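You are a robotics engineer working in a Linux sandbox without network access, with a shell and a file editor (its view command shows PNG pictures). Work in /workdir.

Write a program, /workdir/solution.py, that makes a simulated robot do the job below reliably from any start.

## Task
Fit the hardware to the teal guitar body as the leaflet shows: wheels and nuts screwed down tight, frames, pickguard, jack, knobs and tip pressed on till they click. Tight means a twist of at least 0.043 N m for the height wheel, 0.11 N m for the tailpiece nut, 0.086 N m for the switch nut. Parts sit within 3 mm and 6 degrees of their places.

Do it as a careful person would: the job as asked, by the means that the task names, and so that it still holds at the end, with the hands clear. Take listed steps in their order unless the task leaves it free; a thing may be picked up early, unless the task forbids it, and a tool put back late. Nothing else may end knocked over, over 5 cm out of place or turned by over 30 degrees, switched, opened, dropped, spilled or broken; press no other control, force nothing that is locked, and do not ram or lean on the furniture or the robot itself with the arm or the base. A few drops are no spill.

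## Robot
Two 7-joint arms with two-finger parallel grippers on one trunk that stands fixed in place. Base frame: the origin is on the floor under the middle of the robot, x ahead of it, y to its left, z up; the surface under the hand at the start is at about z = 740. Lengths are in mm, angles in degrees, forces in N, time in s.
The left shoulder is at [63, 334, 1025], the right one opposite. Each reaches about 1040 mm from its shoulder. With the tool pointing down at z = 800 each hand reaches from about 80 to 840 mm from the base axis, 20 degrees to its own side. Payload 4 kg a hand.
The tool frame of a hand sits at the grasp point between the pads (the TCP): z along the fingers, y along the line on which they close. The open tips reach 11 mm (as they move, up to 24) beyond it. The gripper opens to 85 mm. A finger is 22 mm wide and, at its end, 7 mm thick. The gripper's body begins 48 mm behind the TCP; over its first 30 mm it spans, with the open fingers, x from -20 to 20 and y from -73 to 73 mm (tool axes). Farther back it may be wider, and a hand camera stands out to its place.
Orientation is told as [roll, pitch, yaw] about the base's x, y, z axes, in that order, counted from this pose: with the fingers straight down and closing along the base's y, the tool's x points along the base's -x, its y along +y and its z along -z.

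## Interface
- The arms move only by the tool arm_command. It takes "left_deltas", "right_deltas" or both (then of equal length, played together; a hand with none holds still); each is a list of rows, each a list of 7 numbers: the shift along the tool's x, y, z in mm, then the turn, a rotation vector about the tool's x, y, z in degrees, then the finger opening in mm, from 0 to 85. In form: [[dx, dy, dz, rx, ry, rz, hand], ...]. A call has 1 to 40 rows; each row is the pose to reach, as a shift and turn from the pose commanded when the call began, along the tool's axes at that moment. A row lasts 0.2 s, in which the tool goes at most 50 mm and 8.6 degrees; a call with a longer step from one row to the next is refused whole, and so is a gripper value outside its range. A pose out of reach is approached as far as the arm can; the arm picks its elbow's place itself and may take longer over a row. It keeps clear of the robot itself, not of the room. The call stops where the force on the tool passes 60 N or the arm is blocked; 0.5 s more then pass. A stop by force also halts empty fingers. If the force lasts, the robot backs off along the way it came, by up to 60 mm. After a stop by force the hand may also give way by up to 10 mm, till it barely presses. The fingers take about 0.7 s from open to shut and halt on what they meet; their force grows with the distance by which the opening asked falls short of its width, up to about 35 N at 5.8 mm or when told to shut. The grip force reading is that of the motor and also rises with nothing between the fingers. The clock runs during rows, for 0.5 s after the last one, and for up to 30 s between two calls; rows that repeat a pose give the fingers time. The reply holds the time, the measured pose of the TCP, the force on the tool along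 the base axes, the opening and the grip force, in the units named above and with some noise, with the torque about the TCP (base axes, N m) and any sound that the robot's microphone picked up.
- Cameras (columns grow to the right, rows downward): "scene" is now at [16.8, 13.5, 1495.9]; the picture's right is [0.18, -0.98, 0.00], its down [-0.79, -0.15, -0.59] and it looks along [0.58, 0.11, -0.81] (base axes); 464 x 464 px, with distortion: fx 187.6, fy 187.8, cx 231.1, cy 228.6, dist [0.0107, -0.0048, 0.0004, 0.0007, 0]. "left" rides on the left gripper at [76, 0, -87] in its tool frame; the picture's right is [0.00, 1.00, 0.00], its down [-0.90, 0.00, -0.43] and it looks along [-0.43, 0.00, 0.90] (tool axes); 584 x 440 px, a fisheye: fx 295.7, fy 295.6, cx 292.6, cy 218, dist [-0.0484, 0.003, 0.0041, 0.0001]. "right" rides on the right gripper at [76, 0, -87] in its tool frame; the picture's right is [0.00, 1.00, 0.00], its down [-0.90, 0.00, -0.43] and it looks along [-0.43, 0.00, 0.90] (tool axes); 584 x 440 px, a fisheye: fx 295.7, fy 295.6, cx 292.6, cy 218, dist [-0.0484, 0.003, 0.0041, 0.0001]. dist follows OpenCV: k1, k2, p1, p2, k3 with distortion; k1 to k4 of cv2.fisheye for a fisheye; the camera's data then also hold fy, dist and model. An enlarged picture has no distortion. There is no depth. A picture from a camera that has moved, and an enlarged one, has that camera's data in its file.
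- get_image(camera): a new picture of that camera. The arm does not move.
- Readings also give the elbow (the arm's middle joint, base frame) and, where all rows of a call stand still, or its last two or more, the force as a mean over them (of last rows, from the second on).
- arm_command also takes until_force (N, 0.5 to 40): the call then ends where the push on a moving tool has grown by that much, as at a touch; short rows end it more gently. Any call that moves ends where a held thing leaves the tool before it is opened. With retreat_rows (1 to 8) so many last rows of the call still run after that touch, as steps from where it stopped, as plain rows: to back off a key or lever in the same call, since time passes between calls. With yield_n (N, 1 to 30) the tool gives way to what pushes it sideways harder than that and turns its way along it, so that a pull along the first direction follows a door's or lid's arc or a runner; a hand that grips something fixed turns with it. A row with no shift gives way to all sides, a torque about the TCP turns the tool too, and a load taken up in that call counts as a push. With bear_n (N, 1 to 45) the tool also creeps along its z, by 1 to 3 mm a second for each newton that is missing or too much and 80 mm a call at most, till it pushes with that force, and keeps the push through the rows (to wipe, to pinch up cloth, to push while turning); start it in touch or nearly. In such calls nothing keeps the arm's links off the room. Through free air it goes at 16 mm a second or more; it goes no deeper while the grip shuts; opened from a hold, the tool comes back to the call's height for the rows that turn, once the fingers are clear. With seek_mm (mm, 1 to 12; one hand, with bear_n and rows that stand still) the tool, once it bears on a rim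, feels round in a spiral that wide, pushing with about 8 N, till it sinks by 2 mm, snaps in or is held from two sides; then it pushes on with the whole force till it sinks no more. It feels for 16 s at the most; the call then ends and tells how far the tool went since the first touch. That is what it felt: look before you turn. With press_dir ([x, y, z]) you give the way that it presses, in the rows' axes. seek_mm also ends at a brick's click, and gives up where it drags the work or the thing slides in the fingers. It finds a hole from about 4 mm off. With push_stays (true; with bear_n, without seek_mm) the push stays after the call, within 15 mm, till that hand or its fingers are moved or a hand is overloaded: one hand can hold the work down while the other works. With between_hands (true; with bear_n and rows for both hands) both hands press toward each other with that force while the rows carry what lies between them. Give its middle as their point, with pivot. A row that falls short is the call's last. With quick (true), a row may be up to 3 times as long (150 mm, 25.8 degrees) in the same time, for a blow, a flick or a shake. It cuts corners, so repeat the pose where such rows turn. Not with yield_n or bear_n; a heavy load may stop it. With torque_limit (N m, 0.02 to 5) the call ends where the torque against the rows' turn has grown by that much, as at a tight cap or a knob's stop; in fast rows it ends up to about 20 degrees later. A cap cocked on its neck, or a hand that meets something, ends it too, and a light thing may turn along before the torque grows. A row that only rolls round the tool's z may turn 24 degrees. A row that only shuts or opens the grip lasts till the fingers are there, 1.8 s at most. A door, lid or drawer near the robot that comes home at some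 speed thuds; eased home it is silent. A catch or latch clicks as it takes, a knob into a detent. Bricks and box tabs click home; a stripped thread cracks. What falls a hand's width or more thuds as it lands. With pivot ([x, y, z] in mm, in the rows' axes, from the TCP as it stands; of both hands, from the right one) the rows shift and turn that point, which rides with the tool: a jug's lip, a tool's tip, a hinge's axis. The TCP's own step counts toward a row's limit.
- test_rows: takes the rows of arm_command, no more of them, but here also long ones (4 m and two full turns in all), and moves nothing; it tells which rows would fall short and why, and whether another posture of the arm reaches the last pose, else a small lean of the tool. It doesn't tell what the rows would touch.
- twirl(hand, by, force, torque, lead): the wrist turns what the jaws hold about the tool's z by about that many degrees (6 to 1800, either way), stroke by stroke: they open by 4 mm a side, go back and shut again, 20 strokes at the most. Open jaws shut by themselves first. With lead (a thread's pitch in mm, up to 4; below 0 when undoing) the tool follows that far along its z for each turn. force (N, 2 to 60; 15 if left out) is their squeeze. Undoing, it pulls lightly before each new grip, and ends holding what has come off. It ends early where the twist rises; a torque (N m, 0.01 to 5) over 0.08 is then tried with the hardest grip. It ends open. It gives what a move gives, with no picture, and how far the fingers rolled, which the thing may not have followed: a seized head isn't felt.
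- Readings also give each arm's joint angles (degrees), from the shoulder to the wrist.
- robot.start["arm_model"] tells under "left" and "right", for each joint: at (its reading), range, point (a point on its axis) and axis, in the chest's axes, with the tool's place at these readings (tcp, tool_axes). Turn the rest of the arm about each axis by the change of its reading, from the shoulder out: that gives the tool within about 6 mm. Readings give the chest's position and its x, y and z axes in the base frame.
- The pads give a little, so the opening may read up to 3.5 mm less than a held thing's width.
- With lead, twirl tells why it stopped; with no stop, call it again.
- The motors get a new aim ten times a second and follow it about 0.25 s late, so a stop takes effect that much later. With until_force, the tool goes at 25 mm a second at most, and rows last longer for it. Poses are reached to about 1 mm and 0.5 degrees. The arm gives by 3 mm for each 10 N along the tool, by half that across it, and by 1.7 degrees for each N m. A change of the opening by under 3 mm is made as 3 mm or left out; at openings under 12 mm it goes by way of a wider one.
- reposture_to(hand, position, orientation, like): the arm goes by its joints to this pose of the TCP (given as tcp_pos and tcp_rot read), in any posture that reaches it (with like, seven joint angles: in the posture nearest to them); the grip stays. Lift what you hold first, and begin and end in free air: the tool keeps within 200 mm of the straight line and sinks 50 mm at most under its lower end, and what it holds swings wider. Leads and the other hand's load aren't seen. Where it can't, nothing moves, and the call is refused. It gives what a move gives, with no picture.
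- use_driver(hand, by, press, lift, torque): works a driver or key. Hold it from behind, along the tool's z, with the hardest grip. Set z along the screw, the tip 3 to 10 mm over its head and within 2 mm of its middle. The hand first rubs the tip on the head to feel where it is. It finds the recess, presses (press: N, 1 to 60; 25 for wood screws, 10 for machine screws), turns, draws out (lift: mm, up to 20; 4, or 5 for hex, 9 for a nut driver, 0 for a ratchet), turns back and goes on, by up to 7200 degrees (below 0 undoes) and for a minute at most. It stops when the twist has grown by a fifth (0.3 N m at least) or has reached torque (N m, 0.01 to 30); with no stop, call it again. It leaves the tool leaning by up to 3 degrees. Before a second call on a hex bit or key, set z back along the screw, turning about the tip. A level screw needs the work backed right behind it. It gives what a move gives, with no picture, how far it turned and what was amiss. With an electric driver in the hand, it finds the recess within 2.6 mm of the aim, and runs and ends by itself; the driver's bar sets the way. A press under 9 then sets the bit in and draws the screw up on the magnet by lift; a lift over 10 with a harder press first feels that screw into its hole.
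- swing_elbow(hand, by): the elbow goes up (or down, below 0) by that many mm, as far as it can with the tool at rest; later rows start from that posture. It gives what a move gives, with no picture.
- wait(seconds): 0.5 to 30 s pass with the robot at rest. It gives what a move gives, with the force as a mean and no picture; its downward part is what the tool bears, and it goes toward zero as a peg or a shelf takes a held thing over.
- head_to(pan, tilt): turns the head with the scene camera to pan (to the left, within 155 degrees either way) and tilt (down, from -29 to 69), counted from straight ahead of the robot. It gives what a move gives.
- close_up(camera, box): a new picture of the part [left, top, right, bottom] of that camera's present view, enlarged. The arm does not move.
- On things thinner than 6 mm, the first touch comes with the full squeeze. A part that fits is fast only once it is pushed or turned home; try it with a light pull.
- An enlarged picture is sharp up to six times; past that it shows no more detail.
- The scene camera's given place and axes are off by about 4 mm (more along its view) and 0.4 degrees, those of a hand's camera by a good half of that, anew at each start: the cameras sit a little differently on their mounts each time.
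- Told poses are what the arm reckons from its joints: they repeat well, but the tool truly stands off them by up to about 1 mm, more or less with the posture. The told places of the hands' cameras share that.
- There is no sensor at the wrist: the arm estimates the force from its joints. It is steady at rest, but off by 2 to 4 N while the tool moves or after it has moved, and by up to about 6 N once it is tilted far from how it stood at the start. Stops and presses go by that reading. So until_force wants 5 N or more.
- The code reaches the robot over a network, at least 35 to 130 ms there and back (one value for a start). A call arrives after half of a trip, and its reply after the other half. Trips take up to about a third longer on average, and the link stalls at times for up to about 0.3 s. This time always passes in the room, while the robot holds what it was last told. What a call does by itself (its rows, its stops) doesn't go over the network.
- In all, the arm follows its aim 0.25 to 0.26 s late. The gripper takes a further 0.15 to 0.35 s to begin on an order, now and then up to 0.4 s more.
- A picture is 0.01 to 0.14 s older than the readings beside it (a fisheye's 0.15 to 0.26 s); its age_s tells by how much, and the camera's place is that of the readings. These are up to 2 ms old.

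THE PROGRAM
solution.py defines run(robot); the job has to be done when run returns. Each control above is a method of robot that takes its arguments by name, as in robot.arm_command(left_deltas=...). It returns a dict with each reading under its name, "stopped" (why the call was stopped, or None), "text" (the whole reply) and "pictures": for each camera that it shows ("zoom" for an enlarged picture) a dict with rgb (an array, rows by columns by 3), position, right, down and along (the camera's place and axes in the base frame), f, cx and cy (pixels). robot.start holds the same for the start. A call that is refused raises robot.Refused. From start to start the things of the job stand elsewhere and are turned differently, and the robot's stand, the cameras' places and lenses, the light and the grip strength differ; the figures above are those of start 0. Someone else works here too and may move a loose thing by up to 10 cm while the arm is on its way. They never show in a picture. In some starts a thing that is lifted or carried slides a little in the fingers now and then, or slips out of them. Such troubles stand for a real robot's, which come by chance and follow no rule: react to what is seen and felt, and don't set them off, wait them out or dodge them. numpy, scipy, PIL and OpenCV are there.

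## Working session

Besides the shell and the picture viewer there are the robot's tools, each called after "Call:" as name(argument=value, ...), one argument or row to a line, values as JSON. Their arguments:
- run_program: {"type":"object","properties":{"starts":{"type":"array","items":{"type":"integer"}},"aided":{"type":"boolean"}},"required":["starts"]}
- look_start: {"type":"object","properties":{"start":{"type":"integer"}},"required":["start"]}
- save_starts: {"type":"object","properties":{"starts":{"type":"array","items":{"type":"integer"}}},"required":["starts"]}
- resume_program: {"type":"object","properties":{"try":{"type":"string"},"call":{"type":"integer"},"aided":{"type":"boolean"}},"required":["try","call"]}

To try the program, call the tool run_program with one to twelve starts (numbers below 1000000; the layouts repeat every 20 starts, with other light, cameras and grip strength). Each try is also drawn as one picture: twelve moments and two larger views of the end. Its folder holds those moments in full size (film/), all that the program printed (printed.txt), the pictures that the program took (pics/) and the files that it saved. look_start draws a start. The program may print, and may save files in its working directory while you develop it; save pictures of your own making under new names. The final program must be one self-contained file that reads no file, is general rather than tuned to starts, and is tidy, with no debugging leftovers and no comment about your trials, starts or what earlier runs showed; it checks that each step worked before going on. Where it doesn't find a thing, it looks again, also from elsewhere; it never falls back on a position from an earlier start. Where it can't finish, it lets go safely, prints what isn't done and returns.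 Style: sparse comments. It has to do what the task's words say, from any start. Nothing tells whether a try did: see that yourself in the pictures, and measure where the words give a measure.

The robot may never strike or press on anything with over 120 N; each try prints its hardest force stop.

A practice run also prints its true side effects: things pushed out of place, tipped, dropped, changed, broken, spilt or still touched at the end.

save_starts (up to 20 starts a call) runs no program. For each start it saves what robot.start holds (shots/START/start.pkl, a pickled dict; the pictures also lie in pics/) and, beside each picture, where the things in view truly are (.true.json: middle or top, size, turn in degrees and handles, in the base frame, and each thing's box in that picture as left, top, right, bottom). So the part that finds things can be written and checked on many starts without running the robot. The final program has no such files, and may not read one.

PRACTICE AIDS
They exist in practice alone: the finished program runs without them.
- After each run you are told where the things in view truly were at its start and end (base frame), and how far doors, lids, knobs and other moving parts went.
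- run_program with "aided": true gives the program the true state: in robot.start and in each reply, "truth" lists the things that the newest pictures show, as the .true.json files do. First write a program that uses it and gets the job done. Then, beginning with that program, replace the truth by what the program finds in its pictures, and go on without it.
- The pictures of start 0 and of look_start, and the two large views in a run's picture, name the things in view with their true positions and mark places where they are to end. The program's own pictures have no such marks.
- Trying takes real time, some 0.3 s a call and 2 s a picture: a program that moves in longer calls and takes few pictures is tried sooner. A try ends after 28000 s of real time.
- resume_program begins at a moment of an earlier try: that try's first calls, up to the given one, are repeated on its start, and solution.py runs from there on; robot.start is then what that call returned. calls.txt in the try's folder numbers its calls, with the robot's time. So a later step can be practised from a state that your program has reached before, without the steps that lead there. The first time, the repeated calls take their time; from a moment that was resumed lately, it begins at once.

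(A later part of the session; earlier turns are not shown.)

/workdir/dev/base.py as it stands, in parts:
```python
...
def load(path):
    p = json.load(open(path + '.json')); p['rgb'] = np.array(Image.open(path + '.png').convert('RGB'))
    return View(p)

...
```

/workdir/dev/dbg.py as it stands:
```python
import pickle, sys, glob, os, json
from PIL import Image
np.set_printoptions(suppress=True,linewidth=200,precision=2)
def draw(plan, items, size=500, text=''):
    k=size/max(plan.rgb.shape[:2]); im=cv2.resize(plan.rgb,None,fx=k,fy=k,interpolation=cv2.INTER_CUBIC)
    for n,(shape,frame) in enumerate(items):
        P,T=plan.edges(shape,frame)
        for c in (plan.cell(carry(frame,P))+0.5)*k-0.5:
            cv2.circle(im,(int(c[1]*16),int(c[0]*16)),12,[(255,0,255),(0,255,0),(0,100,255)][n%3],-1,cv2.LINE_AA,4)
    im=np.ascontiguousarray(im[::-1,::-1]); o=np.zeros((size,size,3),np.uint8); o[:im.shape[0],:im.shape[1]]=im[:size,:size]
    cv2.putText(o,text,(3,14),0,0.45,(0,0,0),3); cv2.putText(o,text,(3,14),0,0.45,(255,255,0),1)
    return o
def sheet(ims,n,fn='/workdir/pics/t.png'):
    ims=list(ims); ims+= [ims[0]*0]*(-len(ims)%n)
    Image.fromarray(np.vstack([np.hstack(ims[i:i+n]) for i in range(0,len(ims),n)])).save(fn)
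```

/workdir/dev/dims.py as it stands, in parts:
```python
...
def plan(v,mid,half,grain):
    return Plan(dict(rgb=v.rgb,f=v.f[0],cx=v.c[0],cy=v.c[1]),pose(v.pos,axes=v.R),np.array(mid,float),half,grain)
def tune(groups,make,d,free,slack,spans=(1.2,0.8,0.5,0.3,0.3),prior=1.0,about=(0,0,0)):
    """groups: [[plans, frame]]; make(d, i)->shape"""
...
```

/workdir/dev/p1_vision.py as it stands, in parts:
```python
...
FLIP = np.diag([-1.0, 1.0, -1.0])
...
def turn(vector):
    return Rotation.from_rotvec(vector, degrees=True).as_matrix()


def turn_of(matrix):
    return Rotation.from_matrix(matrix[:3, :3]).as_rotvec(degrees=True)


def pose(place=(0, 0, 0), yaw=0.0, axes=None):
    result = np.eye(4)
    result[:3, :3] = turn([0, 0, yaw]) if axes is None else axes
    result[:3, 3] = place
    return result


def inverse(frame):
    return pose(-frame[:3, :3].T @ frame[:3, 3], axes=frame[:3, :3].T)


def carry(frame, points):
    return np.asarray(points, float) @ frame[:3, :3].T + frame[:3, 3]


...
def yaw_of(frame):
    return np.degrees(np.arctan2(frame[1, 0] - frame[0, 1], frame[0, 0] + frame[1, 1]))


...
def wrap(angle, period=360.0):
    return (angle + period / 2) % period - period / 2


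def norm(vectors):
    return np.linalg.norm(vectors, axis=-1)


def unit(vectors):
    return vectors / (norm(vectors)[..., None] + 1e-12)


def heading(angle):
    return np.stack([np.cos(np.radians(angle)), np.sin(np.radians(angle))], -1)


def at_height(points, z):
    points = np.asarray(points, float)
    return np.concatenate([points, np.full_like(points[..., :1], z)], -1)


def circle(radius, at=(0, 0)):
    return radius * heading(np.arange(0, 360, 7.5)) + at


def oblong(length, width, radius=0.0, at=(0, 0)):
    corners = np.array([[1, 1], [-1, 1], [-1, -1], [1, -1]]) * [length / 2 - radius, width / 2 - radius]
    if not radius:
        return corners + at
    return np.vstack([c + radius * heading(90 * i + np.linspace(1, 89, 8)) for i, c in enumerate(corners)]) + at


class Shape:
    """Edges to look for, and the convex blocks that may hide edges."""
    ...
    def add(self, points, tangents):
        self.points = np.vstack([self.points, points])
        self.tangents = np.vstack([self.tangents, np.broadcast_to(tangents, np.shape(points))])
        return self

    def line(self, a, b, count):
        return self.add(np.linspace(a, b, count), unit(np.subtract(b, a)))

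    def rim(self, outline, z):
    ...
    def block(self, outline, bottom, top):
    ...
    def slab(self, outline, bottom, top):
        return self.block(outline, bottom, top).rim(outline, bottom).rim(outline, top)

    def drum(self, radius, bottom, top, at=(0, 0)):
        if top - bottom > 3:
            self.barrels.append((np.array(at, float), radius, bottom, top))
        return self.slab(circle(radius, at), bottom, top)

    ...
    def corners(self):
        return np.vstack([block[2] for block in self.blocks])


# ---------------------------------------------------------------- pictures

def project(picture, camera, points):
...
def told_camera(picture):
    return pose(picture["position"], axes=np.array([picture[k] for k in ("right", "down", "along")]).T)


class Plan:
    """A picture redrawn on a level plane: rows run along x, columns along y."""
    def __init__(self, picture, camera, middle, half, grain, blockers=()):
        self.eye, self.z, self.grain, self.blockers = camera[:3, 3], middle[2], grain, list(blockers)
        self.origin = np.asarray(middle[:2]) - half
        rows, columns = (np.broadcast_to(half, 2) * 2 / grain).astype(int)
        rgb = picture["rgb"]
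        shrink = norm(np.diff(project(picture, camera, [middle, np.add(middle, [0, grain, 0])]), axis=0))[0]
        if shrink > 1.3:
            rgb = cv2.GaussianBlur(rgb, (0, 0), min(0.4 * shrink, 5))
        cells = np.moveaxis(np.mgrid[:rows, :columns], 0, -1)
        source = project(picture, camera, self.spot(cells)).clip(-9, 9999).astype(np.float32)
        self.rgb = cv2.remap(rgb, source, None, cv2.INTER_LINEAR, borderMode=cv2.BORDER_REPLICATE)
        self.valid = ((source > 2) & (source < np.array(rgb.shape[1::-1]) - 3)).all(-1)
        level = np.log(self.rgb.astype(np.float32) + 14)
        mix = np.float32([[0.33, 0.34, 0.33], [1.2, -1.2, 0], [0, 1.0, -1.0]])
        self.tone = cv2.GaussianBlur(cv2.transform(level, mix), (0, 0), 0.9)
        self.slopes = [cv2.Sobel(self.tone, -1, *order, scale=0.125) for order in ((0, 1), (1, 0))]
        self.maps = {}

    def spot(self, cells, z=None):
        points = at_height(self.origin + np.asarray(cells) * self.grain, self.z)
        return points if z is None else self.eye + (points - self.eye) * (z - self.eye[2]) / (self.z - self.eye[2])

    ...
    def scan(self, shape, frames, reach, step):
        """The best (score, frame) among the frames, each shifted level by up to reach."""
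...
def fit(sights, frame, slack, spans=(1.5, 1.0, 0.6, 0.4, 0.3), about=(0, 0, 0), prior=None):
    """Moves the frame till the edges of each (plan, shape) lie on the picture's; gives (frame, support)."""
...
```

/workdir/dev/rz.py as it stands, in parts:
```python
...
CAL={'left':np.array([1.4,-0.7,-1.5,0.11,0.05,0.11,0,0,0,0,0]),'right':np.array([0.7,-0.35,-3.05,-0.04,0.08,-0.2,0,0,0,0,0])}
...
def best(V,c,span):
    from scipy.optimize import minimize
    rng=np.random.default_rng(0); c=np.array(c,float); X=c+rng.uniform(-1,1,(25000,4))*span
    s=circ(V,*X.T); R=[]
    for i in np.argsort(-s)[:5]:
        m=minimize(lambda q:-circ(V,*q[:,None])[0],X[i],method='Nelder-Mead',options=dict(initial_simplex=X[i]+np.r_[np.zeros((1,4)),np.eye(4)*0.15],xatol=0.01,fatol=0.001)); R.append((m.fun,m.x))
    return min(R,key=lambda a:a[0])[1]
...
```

View /workdir/pics/t.png

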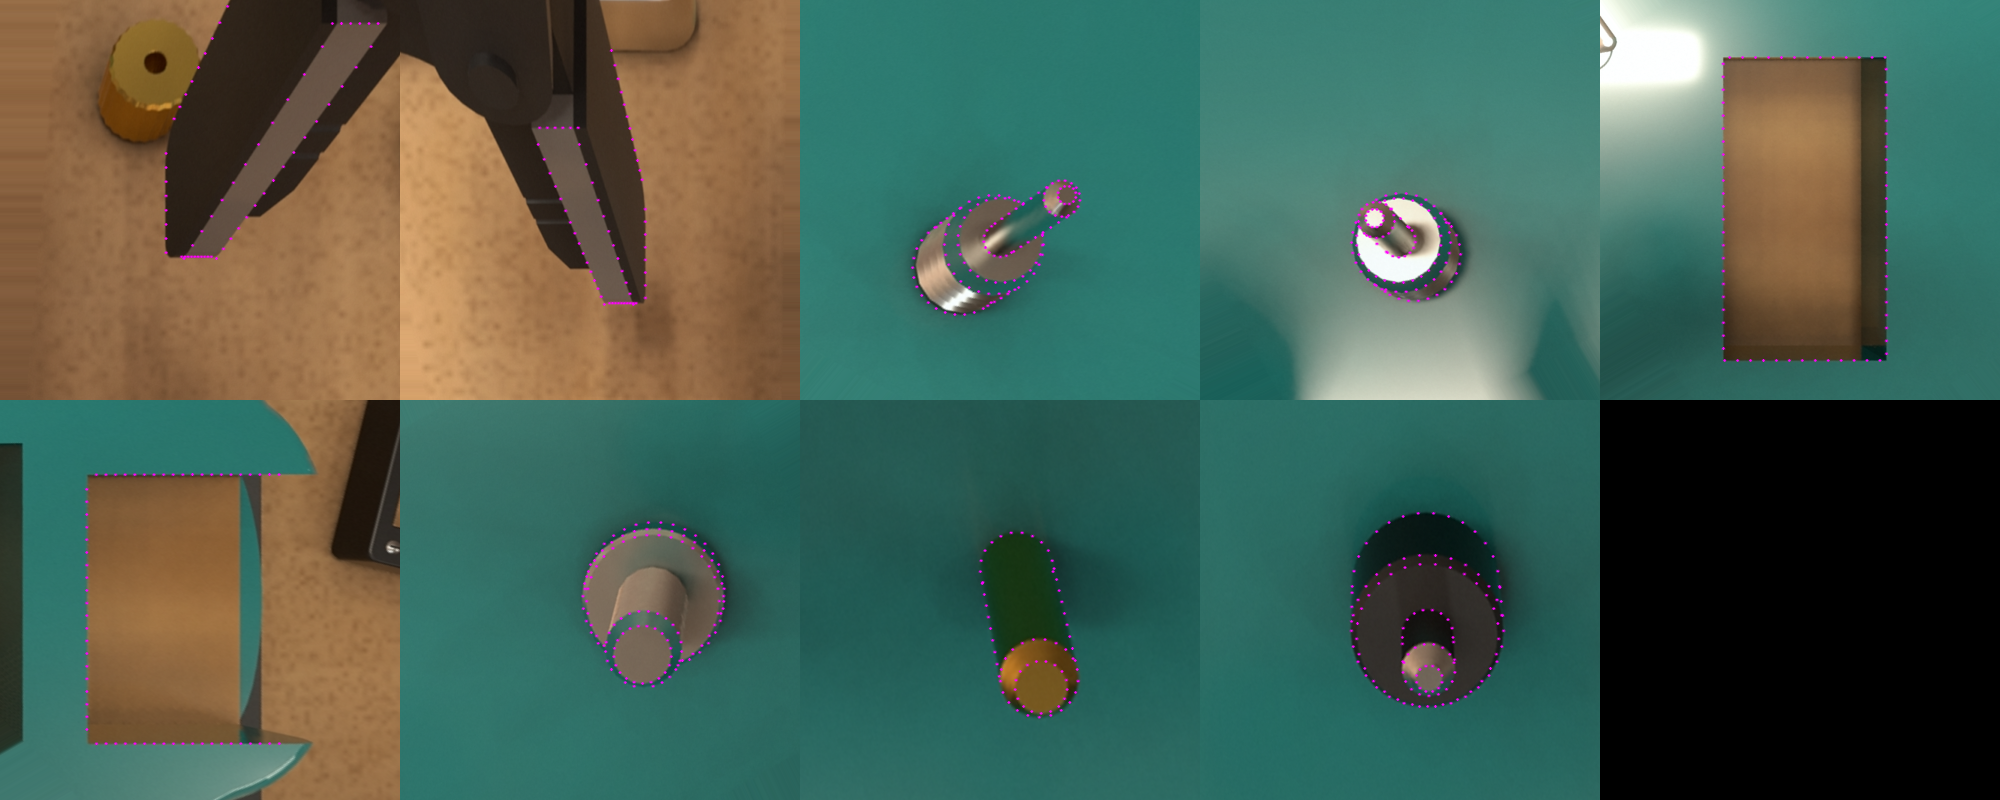

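```bash
cd /workdir
cd dev && cat > t.py <<'E'
exec(open('dims.py').read())
B=pose([598,82.2,787])
ims=[];C=[]
for o in rz.out:
    if o['name']=='body':
        v=rz.mk(o,rz.CAL[o['side']],'tcp'); p=plan(v,[598,62,785.5],230,0.5)
        r,g,b=np.moveaxis(p.rgb.astype(float),2,0); m=((g>r*1.03+3)&p.valid).astype(np.uint8)
        m=cv2.morphologyEx(m,cv2.MORPH_CLOSE,np.ones((41,1),np.uint8))
        C.append(m); ims.append(p)
m=C[0].copy(); m[:,:460]=C[1][:,:460]
c=max(cv2.findContours(m,cv2.RETR_EXTERNAL,cv2.CHAIN_APPROX_NONE)[0],key=cv2.contourArea)
c=cv2.approxPolyDP(c,3.2,True)[:,0,::-1]
o=(ims[0].spot(c)[:,:2]-B[:2,3]).round().astype(int); print(len(o),o.tolist(), cv2.contourArea(o.astype(np.float32),True))
s=Shape().rim(o.astype(float),-1.5)
sheet([draw(p,[(s,B)],600) for p in ims],2)
E
python3 t.py
```

```text
41 [[-114, 169], [-134, 153], [-143, 139], [-151, 117], [-154, 91], [-154, 53], [-150, 22], [-126, -57], [-125, -89], [-129, -155], [-127, -174], [-122, -189], [-113, -200], [-106, -202], [-69, -192], [-48, -192], [-42, -198], [-38, -209], [-30, -217], [28, -218], [43, -208], [63, -208], [102, -228], [114, -227], [126, -211], [131, -188], [127, -137], [116, -81], [116, -54], [122, -27], [148, 43], [152, 74], [148, 113], [137, 139], [126, 153], [106, 168], [75, 181], [52, 185], [20, 187], [-54, 185], [-89, 179]] 104538.0
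```

View /workdir/pics/t.png

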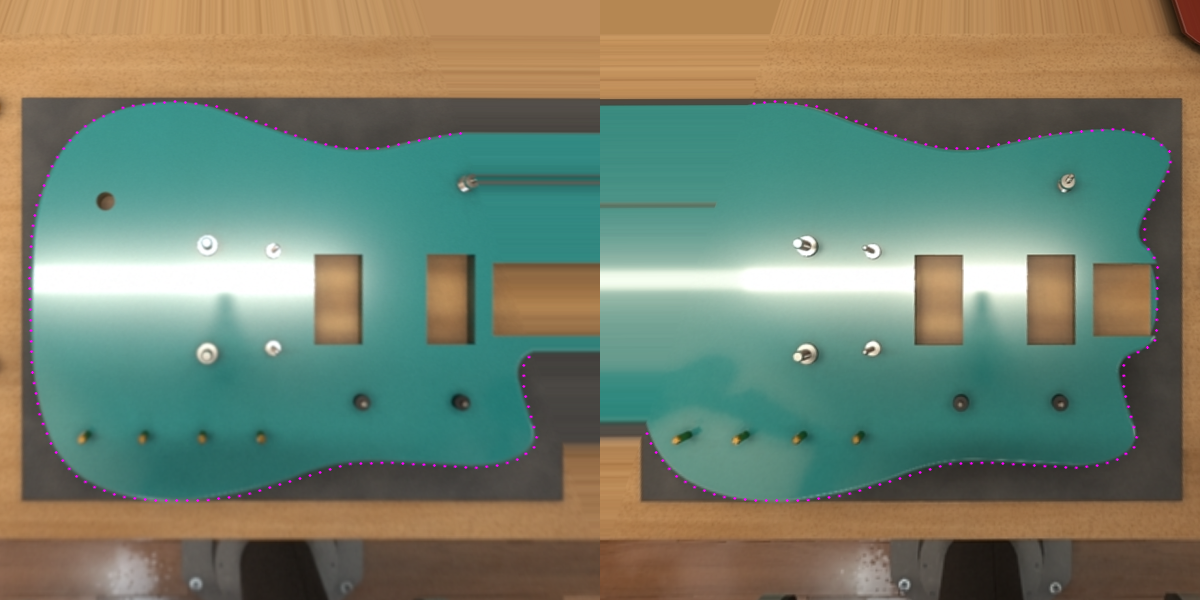

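```bash
cd /workdir/dev && cat > p2_models.py <<'E'
# ---------------------------------------------------------------- the kit
# A part's frame sits at the middle of its foot, x along its length. The body's frame sits on its
# top face between the bridge posts, y toward the tail. A hand's frame has z up and the camera behind.

BODY_HEIGHT = 47.0
OUTLINE = np.array([
    (-114, 169), (-134, 153), (-143, 139), (-151, 117), (-154, 91), (-154, 53), (-150, 22), (-125, -57),
    (-124, -89), (-127, -155), (-125, -174), (-120, -188), (-112, -198), (-105, -200), (-69, -190),
    (-49, -190), (-42, -196), (-37, -208), (-30, -215), (28, -216), (43, -207), (63, -207), (102, -227),
    (114, -226), (126, -211), (131, -188), (127, -137), (116, -81), (116, -54), (122, -27), (148, 43),
    (152, 74), (148, 113), (137, 139), (126, 153), (106, 168), (75, 181), (52, 185), (20, 187),
    (-54, 185), (-89, 179)], float)
GUARD_OUTLINE = np.array([(59.7, 11.7), (48.4, 25.1), (20.1, 28.1), (-36.2, 21.6), (-57.4, 10.4), (-64.2, -7),
                          (-60, -26.8), (61.7, -26.8)])
POSTS = [(-37, 0), (37, 0)]
STUDS = [(-41, 50), (41, 50)]
SHAFTS = [(-103, 9.5 + 44 * k) for k in range(4)]
CAVITIES = [(0, -50), (0, -136)]
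GUARD_PINS = [(-78, -67), (-78, -142)]
JACK_HOLE = (75, 128)
SWITCH = (88, -147)


def body_shape():
    shape = Shape().rim(circle(7.15, JACK_HOLE), 0)
    for spots, collar, shoulder, bevel, radius, top, taper in (
            (POSTS, 6, 2, 0.5, 2, 25, 1.5), (STUDS, 8, 3, 0.5, 4, 19, 1.5),
            (GUARD_PINS, 6, 6, 0.4, 2, 11, 1), ([SWITCH], 6, 10, 0.9, 2, 24, 1)):
        for at in spots:
            shape.drum(collar, 0, shoulder - 1.3 * bevel, at).rim(circle(collar - bevel, at), shoulder)
            shape.drum(radius, shoulder, top - taper, at).rim(circle(radius - 1, at), top)
    for at in SHAFTS:
        shape.drum(3, 0, 13, at).rim(circle(2, at), 14)
    for at in CAVITIES:
        shape.rim(oblong(69.1, 37.1, 0, at), 0)
    for side in (-28, 28):
        shape.line([side, -170, 0], [side, -208, 0], 14)
    return shape.line([-25, -168, 0], [25, -168, 0], 18)


def tailpiece_shape():
    shape = Shape().slab(oblong(103.6, 19.8, 9.9), 0, 4.8).block(oblong(58, 17.5, 2), 4.8, 14.5)
    for x in (-41, 41):
        shape.rim(circle(4.4, (x, 0)), 4.9)
    return shape.rim(oblong(58.6, 17.6, 2), 14)


def bridge_shape():
    shape = Shape().slab(oblong(88, 14.6, 7.3), 0, 9.7)
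    for x in (-37, 37):
        shape.rim(circle(2.5, (x, 0)), 9.9)
    for k in range(6):
        saddle = oblong(8.2, 2.4, 0, ((k - 2.5) * 10.3, 0))
        shape.block(saddle, 9.7, 13.5).rim(saddle, 13.5)
    return shape


def pickup_shape():
    shape = Shape().slab(oblong(65.6, 35.4, 3), 0, 1.5)
    for y in (-9, 9):
        coil = oblong(68, 17.6, 8.8, (0, y))
        shape.block(coil, 1.5, 25).rim(coil, 24.9)
        for k in range(6):
            shape.rim(circle(2.2, ((k - 2.5) * 10.2, y)), 25.3)
    return shape


def frame_shape():
    shape = Shape()
    for z in (0, 7.7):
        shape.rim(oblong(89, 45.7, 3), z).rim(oblong(69.8, 37.4), z)
    for side in (-1, 1):
        shape.block(oblong(87, 4.2, 0, (0, side * 20.8)), 0, 7.7).block(oblong(9.6, 44, 0, (side * 39.7, 0)), 0, 7.7)
    return shape


def holed(outline, thickness, radius, holes):
    shape = Shape().slab(outline, 0, thickness)
    for x in holes:
        shape.rim(circle(radius, (x, 0)), thickness)
    return shape


def tip_depth(opening):
    return 24.1 - 57 * (1 - np.sqrt(1 - ((opening - 12) / 114) ** 2))


def gripper_shape(opening):
    shape, tip = Shape(), -tip_depth(opening)
    for side in (-1, 1):
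        pad, seam, back = (side * (opening / 2 + out) for out in (0, 1.55, 6.6))
        shape.line([-11, seam, tip + 3.3], [-11, back - side, tip + 3.3], 16)
        shape.line([-11, seam, tip + 37.2], [-11, back - side, tip + 37.2], 8)
        shape.line([-11, back, tip + 5], [-11, back, tip + 35], 16)
        shape.line([-11, seam, tip + 5], [-11, seam, tip + 35], 16)
        shape.line([10.9, pad, tip + 5], [10.9, pad, tip + 25], 12)
        shape.line([-7, pad, tip], [7, pad, tip], 10)
        shape.block(oblong(22, 7, 0, (0, pad + side * 3.5)), tip, tip + 38)
        shape.block(oblong(16, 15, 0, (0, pad + side * 7.5)), tip + 6, tip + 38)
        shape.block(oblong(40, 30, 0, (0, pad + side * 15)), tip + 36, 50)
    return shape.block(oblong(40, 146), 36, 80).block(oblong(76, 90), 56, 200)


class Kind:
    def __init__(self, name, shape, width, height, period, grip, rest=0.0):
        self.name, self.shape, self.width, self.height = name, shape, width, height
        self.period = period  # the turn after which it looks the same, 0 if round
        self.grip = grip  # height of the fingertips over its foot
        self.rest = rest  # height of the stand that it comes on
        self.radius = norm(shape.corners()[:, :2]).max()
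        self.hull = cv2.convexHull(np.float32(shape.corners()[:, :2]))[:, 0].astype(float)


BODY = body_shape()
TAILPIECE = Kind("tailpiece", tailpiece_shape(), 20, 16, 180, 1.5)
BRIDGE = Kind("bridge", bridge_shape(), 15, 14, 180, 2)
CREAM = Kind("cream pickup", pickup_shape(), 36, 25.5, 180, 16)
BLACK = Kind("black pickup", pickup_shape(), 36, 25.5, 180, 16)
FRAME = Kind("pickup frame", frame_shape(), 46, 8, 180, 2)
PLATE = Kind("control plate", holed(oblong(166, 32, 16), 2, 3.3, (-66, -22, 22, 66)), 32, 2, 180, -2, 12)
GUARD = Kind("pickguard", holed(GUARD_OUTLINE, 2.8, 2.3, (-37.5, 37.5)), 54, 3, 360, -3, 12)
RING = Kind("switch ring", holed(circle(16.6), 1.8, 6.4, [0]), 33, 2, 0, -2, 12)
WHEEL = Kind("height wheel", Shape().drum(8.4, 0, 7.8).rim(circle(2.3), 8), 17, 8, 0, 1.5)
NUT = Kind("tailpiece nut", Shape().drum(8.85, 0, 10).rim(circle(7), 13).block(circle(7), 10, 13), 18, 14, 0, 2)
KNOB = Kind("knob", Shape().drum(9.4, 0, 15), 19, 19, 0, 4)
SWITCH_NUT = Kind("switch nut", Shape().drum(9.35, 0, 7.8).rim(circle(6.3), 8), 19, 8, 0, 1.5)
TIP = Kind("switch tip", Shape().drum(5.5, 0, 14).rim(circle(4), 17).block(circle(4), 14, 17), 11, 18, 0, 5)
JACK = Kind("jack", Shape().drum(6.8, 0, 11).drum(12.3, 11, 13).drum(7.8, 13, 21.6).rim(circle(3.3), 21.6),
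            16, 22, 0, 14.5)


E
cat > t.py <<'E'
for f in ('p1_vision','p2_models','dbg'): exec(open(f+'.py').read())
def teal(plan):
    return (plan.tone[...,1]<-0.25)&plan.valid
def spot_body(plan):
    mask=np.float32(teal(plan))-0.25; best=(-1e9,)
    for yaw in range(-180,180,5):
        half=int(260/plan.grain); st=np.zeros((2*half+1,)*2,np.float32)
        cv2.fillPoly(st,[np.int32(carry(pose(yaw=yaw),at_height(OUTLINE,0))[:,1::-1]/plan.grain+half+.5)],1)
        m=cv2.filter2D(mask,-1,st,borderType=cv2.BORDER_CONSTANT)/st.sum()
        if m.max()>best[0]: best=(m.max(),pose(plan.spot(np.unravel_index(m.argmax(),m.shape)),yaw))
    return best
T=pickle.load(open('truth0.pkl','rb')); Bs={}; rel={}; near=[]
for s in range(20):
    d=pickle.load(open(f'../shots/{s}/start.pkl','rb')); p=d['pictures']['right']
    sc,fr=spot_body(Plan(p,told_camera(p),[550,0,787],450,5))
    pl=Plan(p,told_camera(p),fr[:3,3],280,1)
    sh=body_shape().rim(OUTLINE,-1.5)
    s2,f2=pl.scan(sh,[fr@pose(yaw=a) for a in range(-10,11,1)],30,2)
    f3,su=fit([(pl,sh)],f2,[5,5,0,0,0,3],spans=(4,2,2))
    Bs[s]=f3; print(s,round(sc,2),fr[:2,3],round(s2,2),f3[:2,3],yaw_of(f3).round(1),round(su,2), 'jack-L',norm(carry(f3,[75,128,0])[:2]-[60,330]).round(),'sw-R',norm(carry(f3,[88,-147,0])[:2]-[60,-330]).round(),'cav-R',norm(carry(f3,[0,-50,0])[:2]-[60,-330]).round(),'post-L',norm(carry(f3,[37,0,0])[:2]-[60,330]).round())
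    for t in T[s]:
        rel.setdefault(t['name'],[]).append(carry(inverse(f3),t['centre'])[:2]); c=np.array(t['centre']); near.append((min(norm(c[:2]-[60,330]),norm(c[:2]-[60,-330])).round(),s,t['name']))
pickle.dump(Bs,open('bodies.pkl','wb'))
print(sorted(near)[:5])
im=np.full((700,1200,3),255,np.uint8)
f=lambda p:(int(650-p[1]),int(420-p[0]))
cv2.polylines(im,[np.array([f(p) for p in OUTLINE])],True,(0,128,128))
for i,(n,l) in enumerate(rel.items()):
    col=tuple(int(c) for c in cv2.cvtColor(np.uint8([[[i*17,255,200]]]),cv2.COLOR_HSV2RGB)[0,0]); cv2.putText(im,n,(5,15+15*i),0,.5,col)
    for p in l: cv2.circle(im,f(p),4,col,-1)
a=np.vstack(list(rel.values())); print(a.min(0),a.max(0))
Image.fromarray(im).save('../pics/t.png')
E
time python3 t.py
```

```text
Traceback (most recent call last):
  File "/workdir/dev/t.py", line 18, in <module>
    s2,f2=pl.scan(sh,[fr@pose(yaw=a) for a in range(-10,11,1)],30,2)
          ~~~~~~~^^^^^^^^^^^^^^^^^^^^^^^^^^^^^^^^^^^^^^^^^^^^^^^^^^^
  File "<string>", line 250, in scan
numpy._core._exceptions._UFuncOutputCastingError: Cannot cast ufunc 'multiply' output from dtype('float64') to dtype('int64') with casting rule 'same_kind'

real	0m0.777s
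user	0m0.878s
sys	0m0.095s
```

View /workdir/pics/t.png

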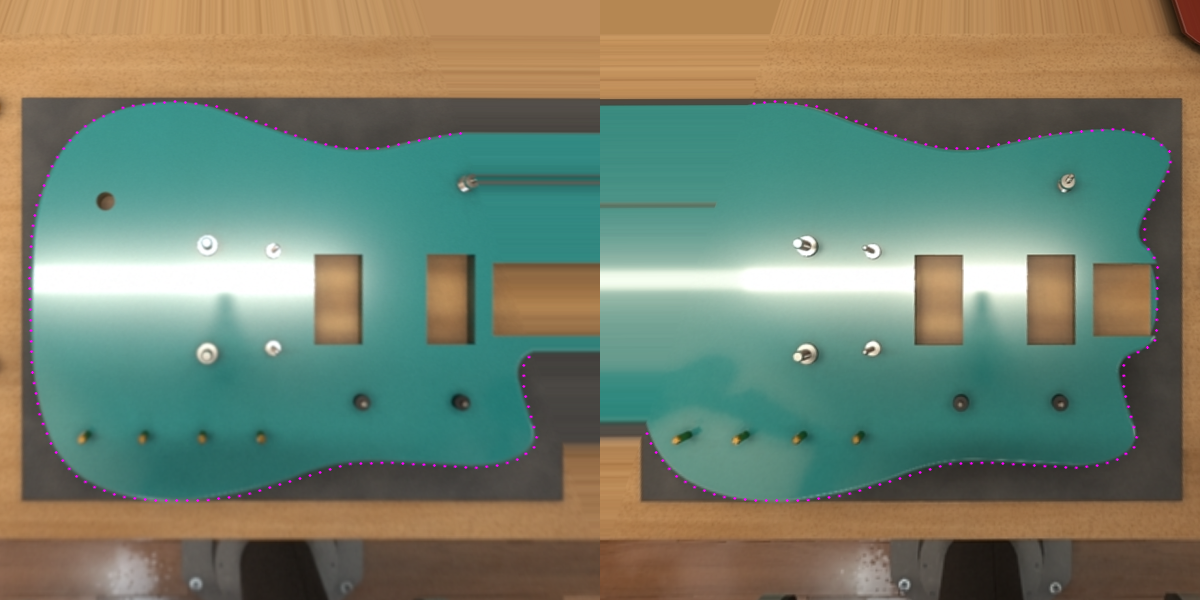

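```bash
cd /workdir/dev && sed -i 's/middle\[2\], grain, list(blockers)/middle[2], float(grain), list(blockers)/' p1_vision.py && time python3 t.py && python3 -c "
from PIL import Image
Image.open('../pics/t.png').resize((900,525)).save('../pics/t.png')"
```

```text
0 0.5 [585.  70.] 0.64 [598.8   78.93] -0.4 0.62 jack-L 627.0 sw-R 678.0 cav-R 647.0 post-L 628.0
1 0.51 [550. 130.] 0.72 [549.8  132.18] -0.2 0.7 jack-L 570.0 sw-R 658.0 cav-R 640.0 post-L 563.0
2 0.52 [495. 180.] 0.72 [497.49 181.36] -0.3 0.69 jack-L 514.0 sw-R 639.0 cav-R 636.0 post-L 497.0
3 0.51 [450.  75.] 0.77 [448.35  82.32] -0.1 0.88 jack-L 479.0 sw-R 545.0 cav-R 531.0 post-L 492.0
4 0.5 [495. 130.] 0.71 [494.29 131.24] 0.0 0.6 jack-L 514.0 sw-R 610.0 cav-R 598.0 post-L 511.0
5 0.51 [500. 125.] 0.75 [497.43 131.9 ] 0.2 0.8 jack-L 517.0 sw-R 613.0 cav-R 601.0 post-L 514.0
6 0.4 [595. -25.] 0.69 [596.73 -21.42] 0.3 0.72 jack-L 651.0 sw-R 646.0 cav-R 596.0 post-L 673.0
7 0.45 [600.  25.] 0.75 [598.77  28.97] -0.1 0.72 jack-L 638.0 sw-R 661.0 cav-R 621.0 post-L 650.0
8 0.53 [550.  30.] 0.71 [549.53  31.74] -0.1 0.7 jack-L 590.0 sw-R 616.0 cav-R 580.0 post-L 605.0
9 0.46 [490. 125.] 0.7 [493.24 131.75] -0.3 0.67 jack-L 514.0 sw-R 608.0 cav-R 598.0 post-L 510.0
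10 0.46 [550.  25.] 0.75 [549.61  27.11] 0.2 0.86 jack-L 591.0 sw-R 615.0 cav-R 578.0 post-L 607.0
11 0.5 [585. 125.] 0.63 [596.01 128.88] -0.0 0.58 jack-L 615.0 sw-R 698.0 cav-R 674.0 post-L 607.0
12 0.48 [495. 125.] 0.7 [497.83 130.34] -0.5 0.73 jack-L 519.0 sw-R 611.0 cav-R 600.0 post-L 515.0
13 0.45 [545.  75.] 0.75 [547.4   77.54] -0.2 0.7 jack-L 577.0 sw-R 631.0 cav-R 604.0 post-L 582.0
14 0.45 [500. -25.] 0.74 [498.12 -19.73] -0.1 0.84 jack-L 559.0 sw-R 550.0 cav-R 509.0 post-L 590.0
15 0.53 [545. -20.] 0.77 [545.76 -18.34] 0.3 0.77 jack-L 602.0 sw-R 598.0 cav-R 552.0 post-L 628.0
16 0.52 [545.  75.] 0.71 [547.11  80.32] -0.2 0.66 jack-L 576.0 sw-R 632.0 cav-R 606.0 post-L 581.0
17 0.47 [500.  25.] 0.75 [499.65  33.12] -0.3 0.77 jack-L 542.0 sw-R 569.0 cav-R 540.0 post-L 562.0
18 0.56 [540.  25.] 0.75 [545.38  30.65] -0.2 0.77 jack-L 587.0 sw-R 611.0 cav-R 576.0 post-L 602.0
19 0.54 [540. 180.] 0.66 [546.31 186.13] 0.0 0.59 jack-L 561.0 sw-R 683.0 cav-R 674.0 post-L 543.0
[(np.float64(235.0), 3, 'gold dome knob'), (np.float64(247.0), 2, 'gold dome knob'), (np.float64(250.0), 3, 'height wheel'), (np.float64(256.0), 17, 'gold dome knob'), (np.float64(270.0), 12, 'cream pickup')]
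[-201.66 -477.98] [326.99 543.98]
real	0m10.363s
user	0m10.252s
sys	0m0.304s
```

View /workdir/pics/t.png

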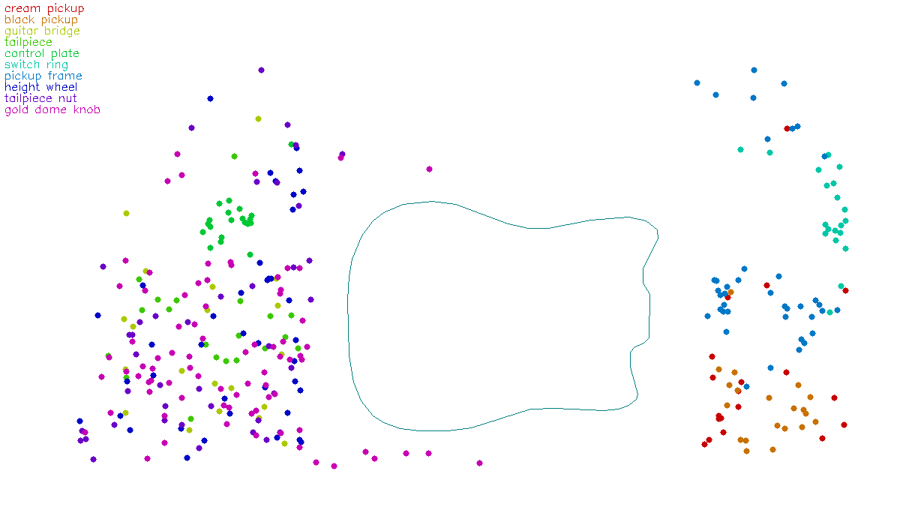

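```bash
cd /workdir
cd dev && cat > p3_arm.py <<'E'
# ---------------------------------------------------------------- the arms

class Setback(Exception):
    """A step did not go as planned."""


def attitude(yaw, lean=(0, 0)):
    """A hand's axes, its fingers leaning from the vertical toward the level vector lean (degrees)."""
    return turn([lean[1], -lean[0], 0]) @ turn([0, 0, yaw])


def lean_of(frame):
    vector = turn_of(frame[:3, :3] @ turn([0, 0, -yaw_of(frame)]))
    return np.array([-vector[1], vector[0]])


def between(start, goal, step=40.0, angle=7.0):
    spin = turn_of(inverse(start) @ goal)
    count = int(max(1, np.ceil(norm(goal[:3, 3] - start[:3, 3]) / step), np.ceil(norm(spin) / angle)))
    return [pose(start[:3, 3] + (goal[:3, 3] - start[:3, 3]) * k / count, axes=start[:3, :3] @ turn(spin * k / count))
            for k in range(1, count + 1)]


class Arm:
    WRIST = 310.0

    def __init__(self, robot, side):
        self.robot, self.side, self.sign = robot, side, 1 if side == "left" else -1
        joints = robot.start["arm_model"][side]["point"]
        self.shoulder = np.add(robot.start["chest position"], [*joints[0][:2], joints[1][2]])
        self.opening, self.heard = 85.0, ""
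        self.note(robot.start)
        self.lens = robot.start["pictures"][side]
        self.mount = inverse(self.frame) @ told_camera(self.lens)

    def note(self, reply):
        read = {key[len(self.side) + 1:]: value for key, value in reply.items() if key.startswith(self.side + "_")}
        self.frame = pose(read["tcp_pos"], axes=Rotation.from_euler("xyz", read["tcp_rot"], degrees=True).as_matrix())
        self.width, self.force, self.roll = read["gripper_width"], np.array(read["wrist_force"]), read["joint angles"][6]
        self.heard += reply["text"].lower()
        return reply

    def send(self, frames, opening=None, **options):
        self.opening = self.opening if opening is None else float(np.clip(opening, 0, 85))
        steps = [inverse(self.frame) @ frame for frame in frames]
        rows = [[*(FLIP @ step[:3, 3]).tolist(), *(FLIP @ turn_of(step)).tolist(), self.opening] for step in steps]
        return self.note(self.robot.arm_command(**{self.side + "_deltas": rows}, **options))

    def follow(self, frames, opening=None):
        while frames:
            turned = np.cumsum([norm(turn_of(inverse(a) @ b)) for a, b in zip([self.frame] + frames, frames)])
            count = min(38, np.searchsorted(turned, 160))
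            reply = self.send(between(self.frame, frames[0], 48, 8.4)[:-1] + frames[:count], opening)
            if reply["stopped"] or norm(self.frame[:3, 3] - frames[count - 1][:3, 3]) > 12:
                raise Setback(f"the {self.side} arm fell short ({reply['stopped'] or 'out of reach'})")
            frames = frames[count:]

    def move(self, goal, opening=None, step=40.0):
        self.follow(between(self.frame, goal, step) + [goal], opening)

    def settle(self, goal, within=0.3):
        for _ in range(4):
            miss = inverse(self.frame) @ goal
            if norm(miss[:3, 3]) < within and norm(turn_of(miss)) < within:
                break
            self.move(goal)

    def fingers(self, opening):
        self.send([self.frame] * 3, opening)

    def rest(self):
        return self.note(self.robot.wait(seconds=0.5))

    def polar(self, frame):
        """Bearing and distance from the shoulder, height, the wrist's roll (0 to 360) and the lean."""
        out = frame[:2, 3] - self.shoulder[:2]
        bearing = np.degrees(np.arctan2(out[1], out[0]))
        return np.array([bearing, norm(out), frame[2, 3], (yaw_of(frame) - bearing) % 360, *lean_of(frame)])

    def outward(self, place):
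        return unit(np.asarray(place[:2]) - self.shoulder[:2])

    def stretch(self, frame):
        return norm(carry(frame, [0, 0, self.WRIST]) - self.shoulder)

    def reaches(self, frame, spare=0.0):
        return 262 + spare < self.stretch(frame) < 724 - spare and 20 < self.polar(frame)[3] < 340

    def route(self, start, goal):
        """An arc round the shoulder, on which the wrist does not roll through its stop."""
        first, last = self.polar(start), self.polar(goal)
        by_joint = 180 - self.sign * self.roll
        first[3] = by_joint + wrap(first[3] - by_joint)
        change = last - first
        length = norm([np.radians(change[0]) * max(first[1], last[1]), change[1], change[2]])
        count = int(max(length / 45, np.hypot(change[0] + change[3], norm(change[4:])) / 7.8)) + 1
        return [pose([*(self.shoulder[:2] + distance * heading(bearing)), z], axes=attitude(bearing + roll, lean))
                for bearing, distance, z, roll, *lean in np.linspace(first, last, count + 1)[1:]]

    def picture(self, points=None):
        if points is None:
            return self.robot.get_image(camera=self.side)["pictures"][self.side]
        size = np.array(self.lens["rgb"].shape[1::-1])
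        spots = project(self.lens, self.frame @ self.mount, points).clip(0, size)
        half = min(max(np.ptp(spots, axis=0).max() / 2, 44), size[1] / 2)
        middle = np.clip((spots.min(0) + spots.max(0)) / 2, half, size - half)
        box = [int(edge) for edge in (*(middle - half), *(middle + half))]
        return self.robot.close_up(camera=self.side, box=box)["pictures"]["zoom"]

    def look(self, middle, half, grain, blockers=(), zoom=True):
        corners = at_height(oblong(*np.broadcast_to(half, 2) * 2, 0, middle[:2]), middle[2])
        return Plan(self.picture(corners if zoom else None), self.frame @ self.mount, np.array(middle, float), half,
                    grain, [(gripper_shape(self.width), self.frame), *blockers])

    def calibrate(self):
        """Finds how the camera sits on the hand from where it sees the open fingers."""
        fingers, sights = gripper_shape(85.3), []
        for y in (-52, 52):
            middle = np.array([10.0, y, -10])
            picture = self.picture(carry(self.frame, middle + [[-30, -26, 0], [30, 26, 0], [-30, 26, 0], [30, -26, 0]]))
            sights.append((Plan(picture, self.mount, middle, 36, 0.12), fingers))
        guesses = [plan.scan(fingers, [pose([0, 0, z]) for z in (-4, 0, 4)], 12, 0.5)[1] for plan, _ in sights]
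        found, support = max((fit(sights, guess, [5, 5, 5, 0.15, 0.15, 0.15], (2.5, 1.5, 1, 0.6, 0.4, 0.3, 0.3),
                                  prior=pose()) for guess in guesses + [pose()]), key=lambda result: result[1])
        if support > 0.6:
            self.mount = inverse(found) @ self.mount
        return support > 0.6


E
cat > rec.py <<'E'
import pickle, time, os
np.set_printoptions(suppress=True,linewidth=200,precision=2)
LOG=open('log.txt','w',buffering=1)
def log(*a): print(*a,file=LOG)
TRUTH={}; NEW=[]
class Spy:
    def __init__(s,robot): s._r=robot; s.start=robot.start; s.Refused=robot.Refused; s.n=0; s._see(robot.start)
    def _see(s,r):
        if r.get('truth'):
            NEW[:]=r['truth']
            for t in r['truth']:
                if 'centre' in t: TRUTH[t['name'],tuple(t['centre'])]=(s.n,t)
    def __getattr__(s,name):
        def call(**kw):
            s.n+=1
            r=getattr(s._r,name)(**kw); s._see(r)
            k=kw.get('hand') or ('left' if 'left_deltas' in kw else 'right' if 'right_deltas' in kw else getattr(s,'__dict__').get('k','left')); s.k=k
            if k+'_tcp_pos' in r:
                extra=[l for l in r['text'].split('\n') if not l.startswith(('t:','left_','right_','chest','head')) and 'joints allow' not in l]
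                opts={a:(f'{len(b)}r w{b[-1][6]:.0f}' if a.endswith('deltas') else b) for a,b in kw.items() if a!='hand'}
                log(f"  #{s.n} {r['t']} {k[0]}",name if name!='arm_command' else '',*[f'{b}' if a.endswith('deltas') else f'{a}={b}' for a,b in opts.items()],'>',*r[k+'_tcp_pos'],'|',*r[k+'_tcp_rot'],'F',*r[k+'_wrist_force'],'Mz',r[k+'_moment'][2],'w',r[k+'_gripper_width'],r[k+'_grip_force'],'q7',r[k+'_joint angles'][6],*extra)
            return r
        return call
def pack(p):
    return {**p,'rgb':cv2.imencode('.png',p['rgb'])[1]}
E
cat > e4.py <<'E'
def vantage(arm,C,h,betas=(8,),tilts=(0,6,12,18,24,30,-6,-12),far=False):
    best=None
    for t in tilts:
        for b in betas:
            for yaw in range(0,360,10):
                R=attitude(yaw,arm.outward(C)*t); d=R@[np.sin(np.radians(b)),0,-np.cos(np.radians(b))]
                eye=np.array(C)+d*h/d[2]; f=pose(eye-R@arm.mount[:3,3],axes=R)
                if not arm.reaches(f,5) or max(eye[0]+40,f[0,3]+60)>BX+270+0.25*(f[2,3]-740): continue
                c=np.degrees(np.arccos(-d[2]))+0.03*abs(arm.polar(f)[3]-arm.polar(arm.frame)[3])+0.2*abs(t)+(0.3*abs(wrap(yaw,180)) if far else 0)
                if best is None or c<best[0]: best=(c,f)
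    arm.follow(arm.route(arm.frame,best[1])+[best[1]])
def run(robot):
    global BX
    robot=Spy(robot); out=dict(survey=[],close=[],cal=[])
    L,R=Arm(robot,'left'),Arm(robot,'right')
    robot.head_to(pan=150,tilt=-20); robot.get_image(camera='scene')
    B=pickle.load(open('/workdir/dev/bodies.pkl','rb'))[int(os.getcwd().split('start')[-1])%20]; BX=B[0,3]; BY=B[1,3]
    def park(a):
        f=pose([150,a.sign*780,950],a.sign*30); a.follow(a.route(a.frame,f)); a.picture()
    def shot(a,C,half):
        p=a.picture(None if half is None else at_height(oblong(*np.broadcast_to(half,2)*2,0,C[:2]),C[2]))
        return dict(pic=pack(p),frame=a.frame,mount=a.mount,C=np.array(C,float),half=half,side=a.side,n=robot.n,truth=list(NEW))
    park(L)
    for a,ys in ((R,(0,-350)),(L,(400,))):
        for y in ys:
            for x in (-85,215):
                C=[BX+x,BY+y,740]; vantage(a,C,340,far=True)
                if x<0 and y==ys[0]:
                    m=a.mount; ok=a.calibrate(); d=a.mount@inverse(m); log('cal',ok,d[:3,3],turn_of(d)); m=a.mount
                elif x<0 or a is L:
                    m=a.mount; ok=a.calibrate(); d=a.mount@inverse(m); log('recal',ok,d[:3,3],turn_of(d))
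                out['survey'].append([shot(a,C,None)]+[shot(a,[C[0]+i*80,C[1]+j*100,740],(90,110)) for i in(-1,1) for j in(-1,1)])
                if y==0 and x>0:
                    lf=[t for n,t in TRUTH.values() if t['name']=='guitar leaflet']
                    f=pose([BX+60,BY+30,960],axes=attitude(0,(55,0))); back=a.frame; a.move(f); out['leaflet']=shot(a,[BX+320,BY+50,870],None); out['leaflet2']=pack(robot.close_up(camera='right',box=[150,50,434,334])['pictures']['zoom']); a.move(back)
        names=('cream pickup','black pickup','pickup frame','switch ring','output jack','switch nut','switch tip','pickguard') if a is R else ('guitar bridge','tailpiece','control plate','height wheel','tailpiece nut','gold dome knob')
        todo=[t for n,t in TRUTH.values() if t['name'] in names]
        while todo:
            t=min(todo,key=lambda t:norm(a.frame[:3,3]-t['centre'])); todo.remove(t)
            vantage(a,t['centre'],200,betas=(0,8,16))
            out['close'].append({**shot(a,t['centre'],max(t['size'][:2])/2+18),'t':t})
        park(a)
    out['truth']=TRUTH
    pickle.dump(out,open('out.pkl','wb'))
E
cat p1_vision.py p2_models.py p3_arm.py rec.py e4.py > ../solution.py
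```

```text
(no output)
```

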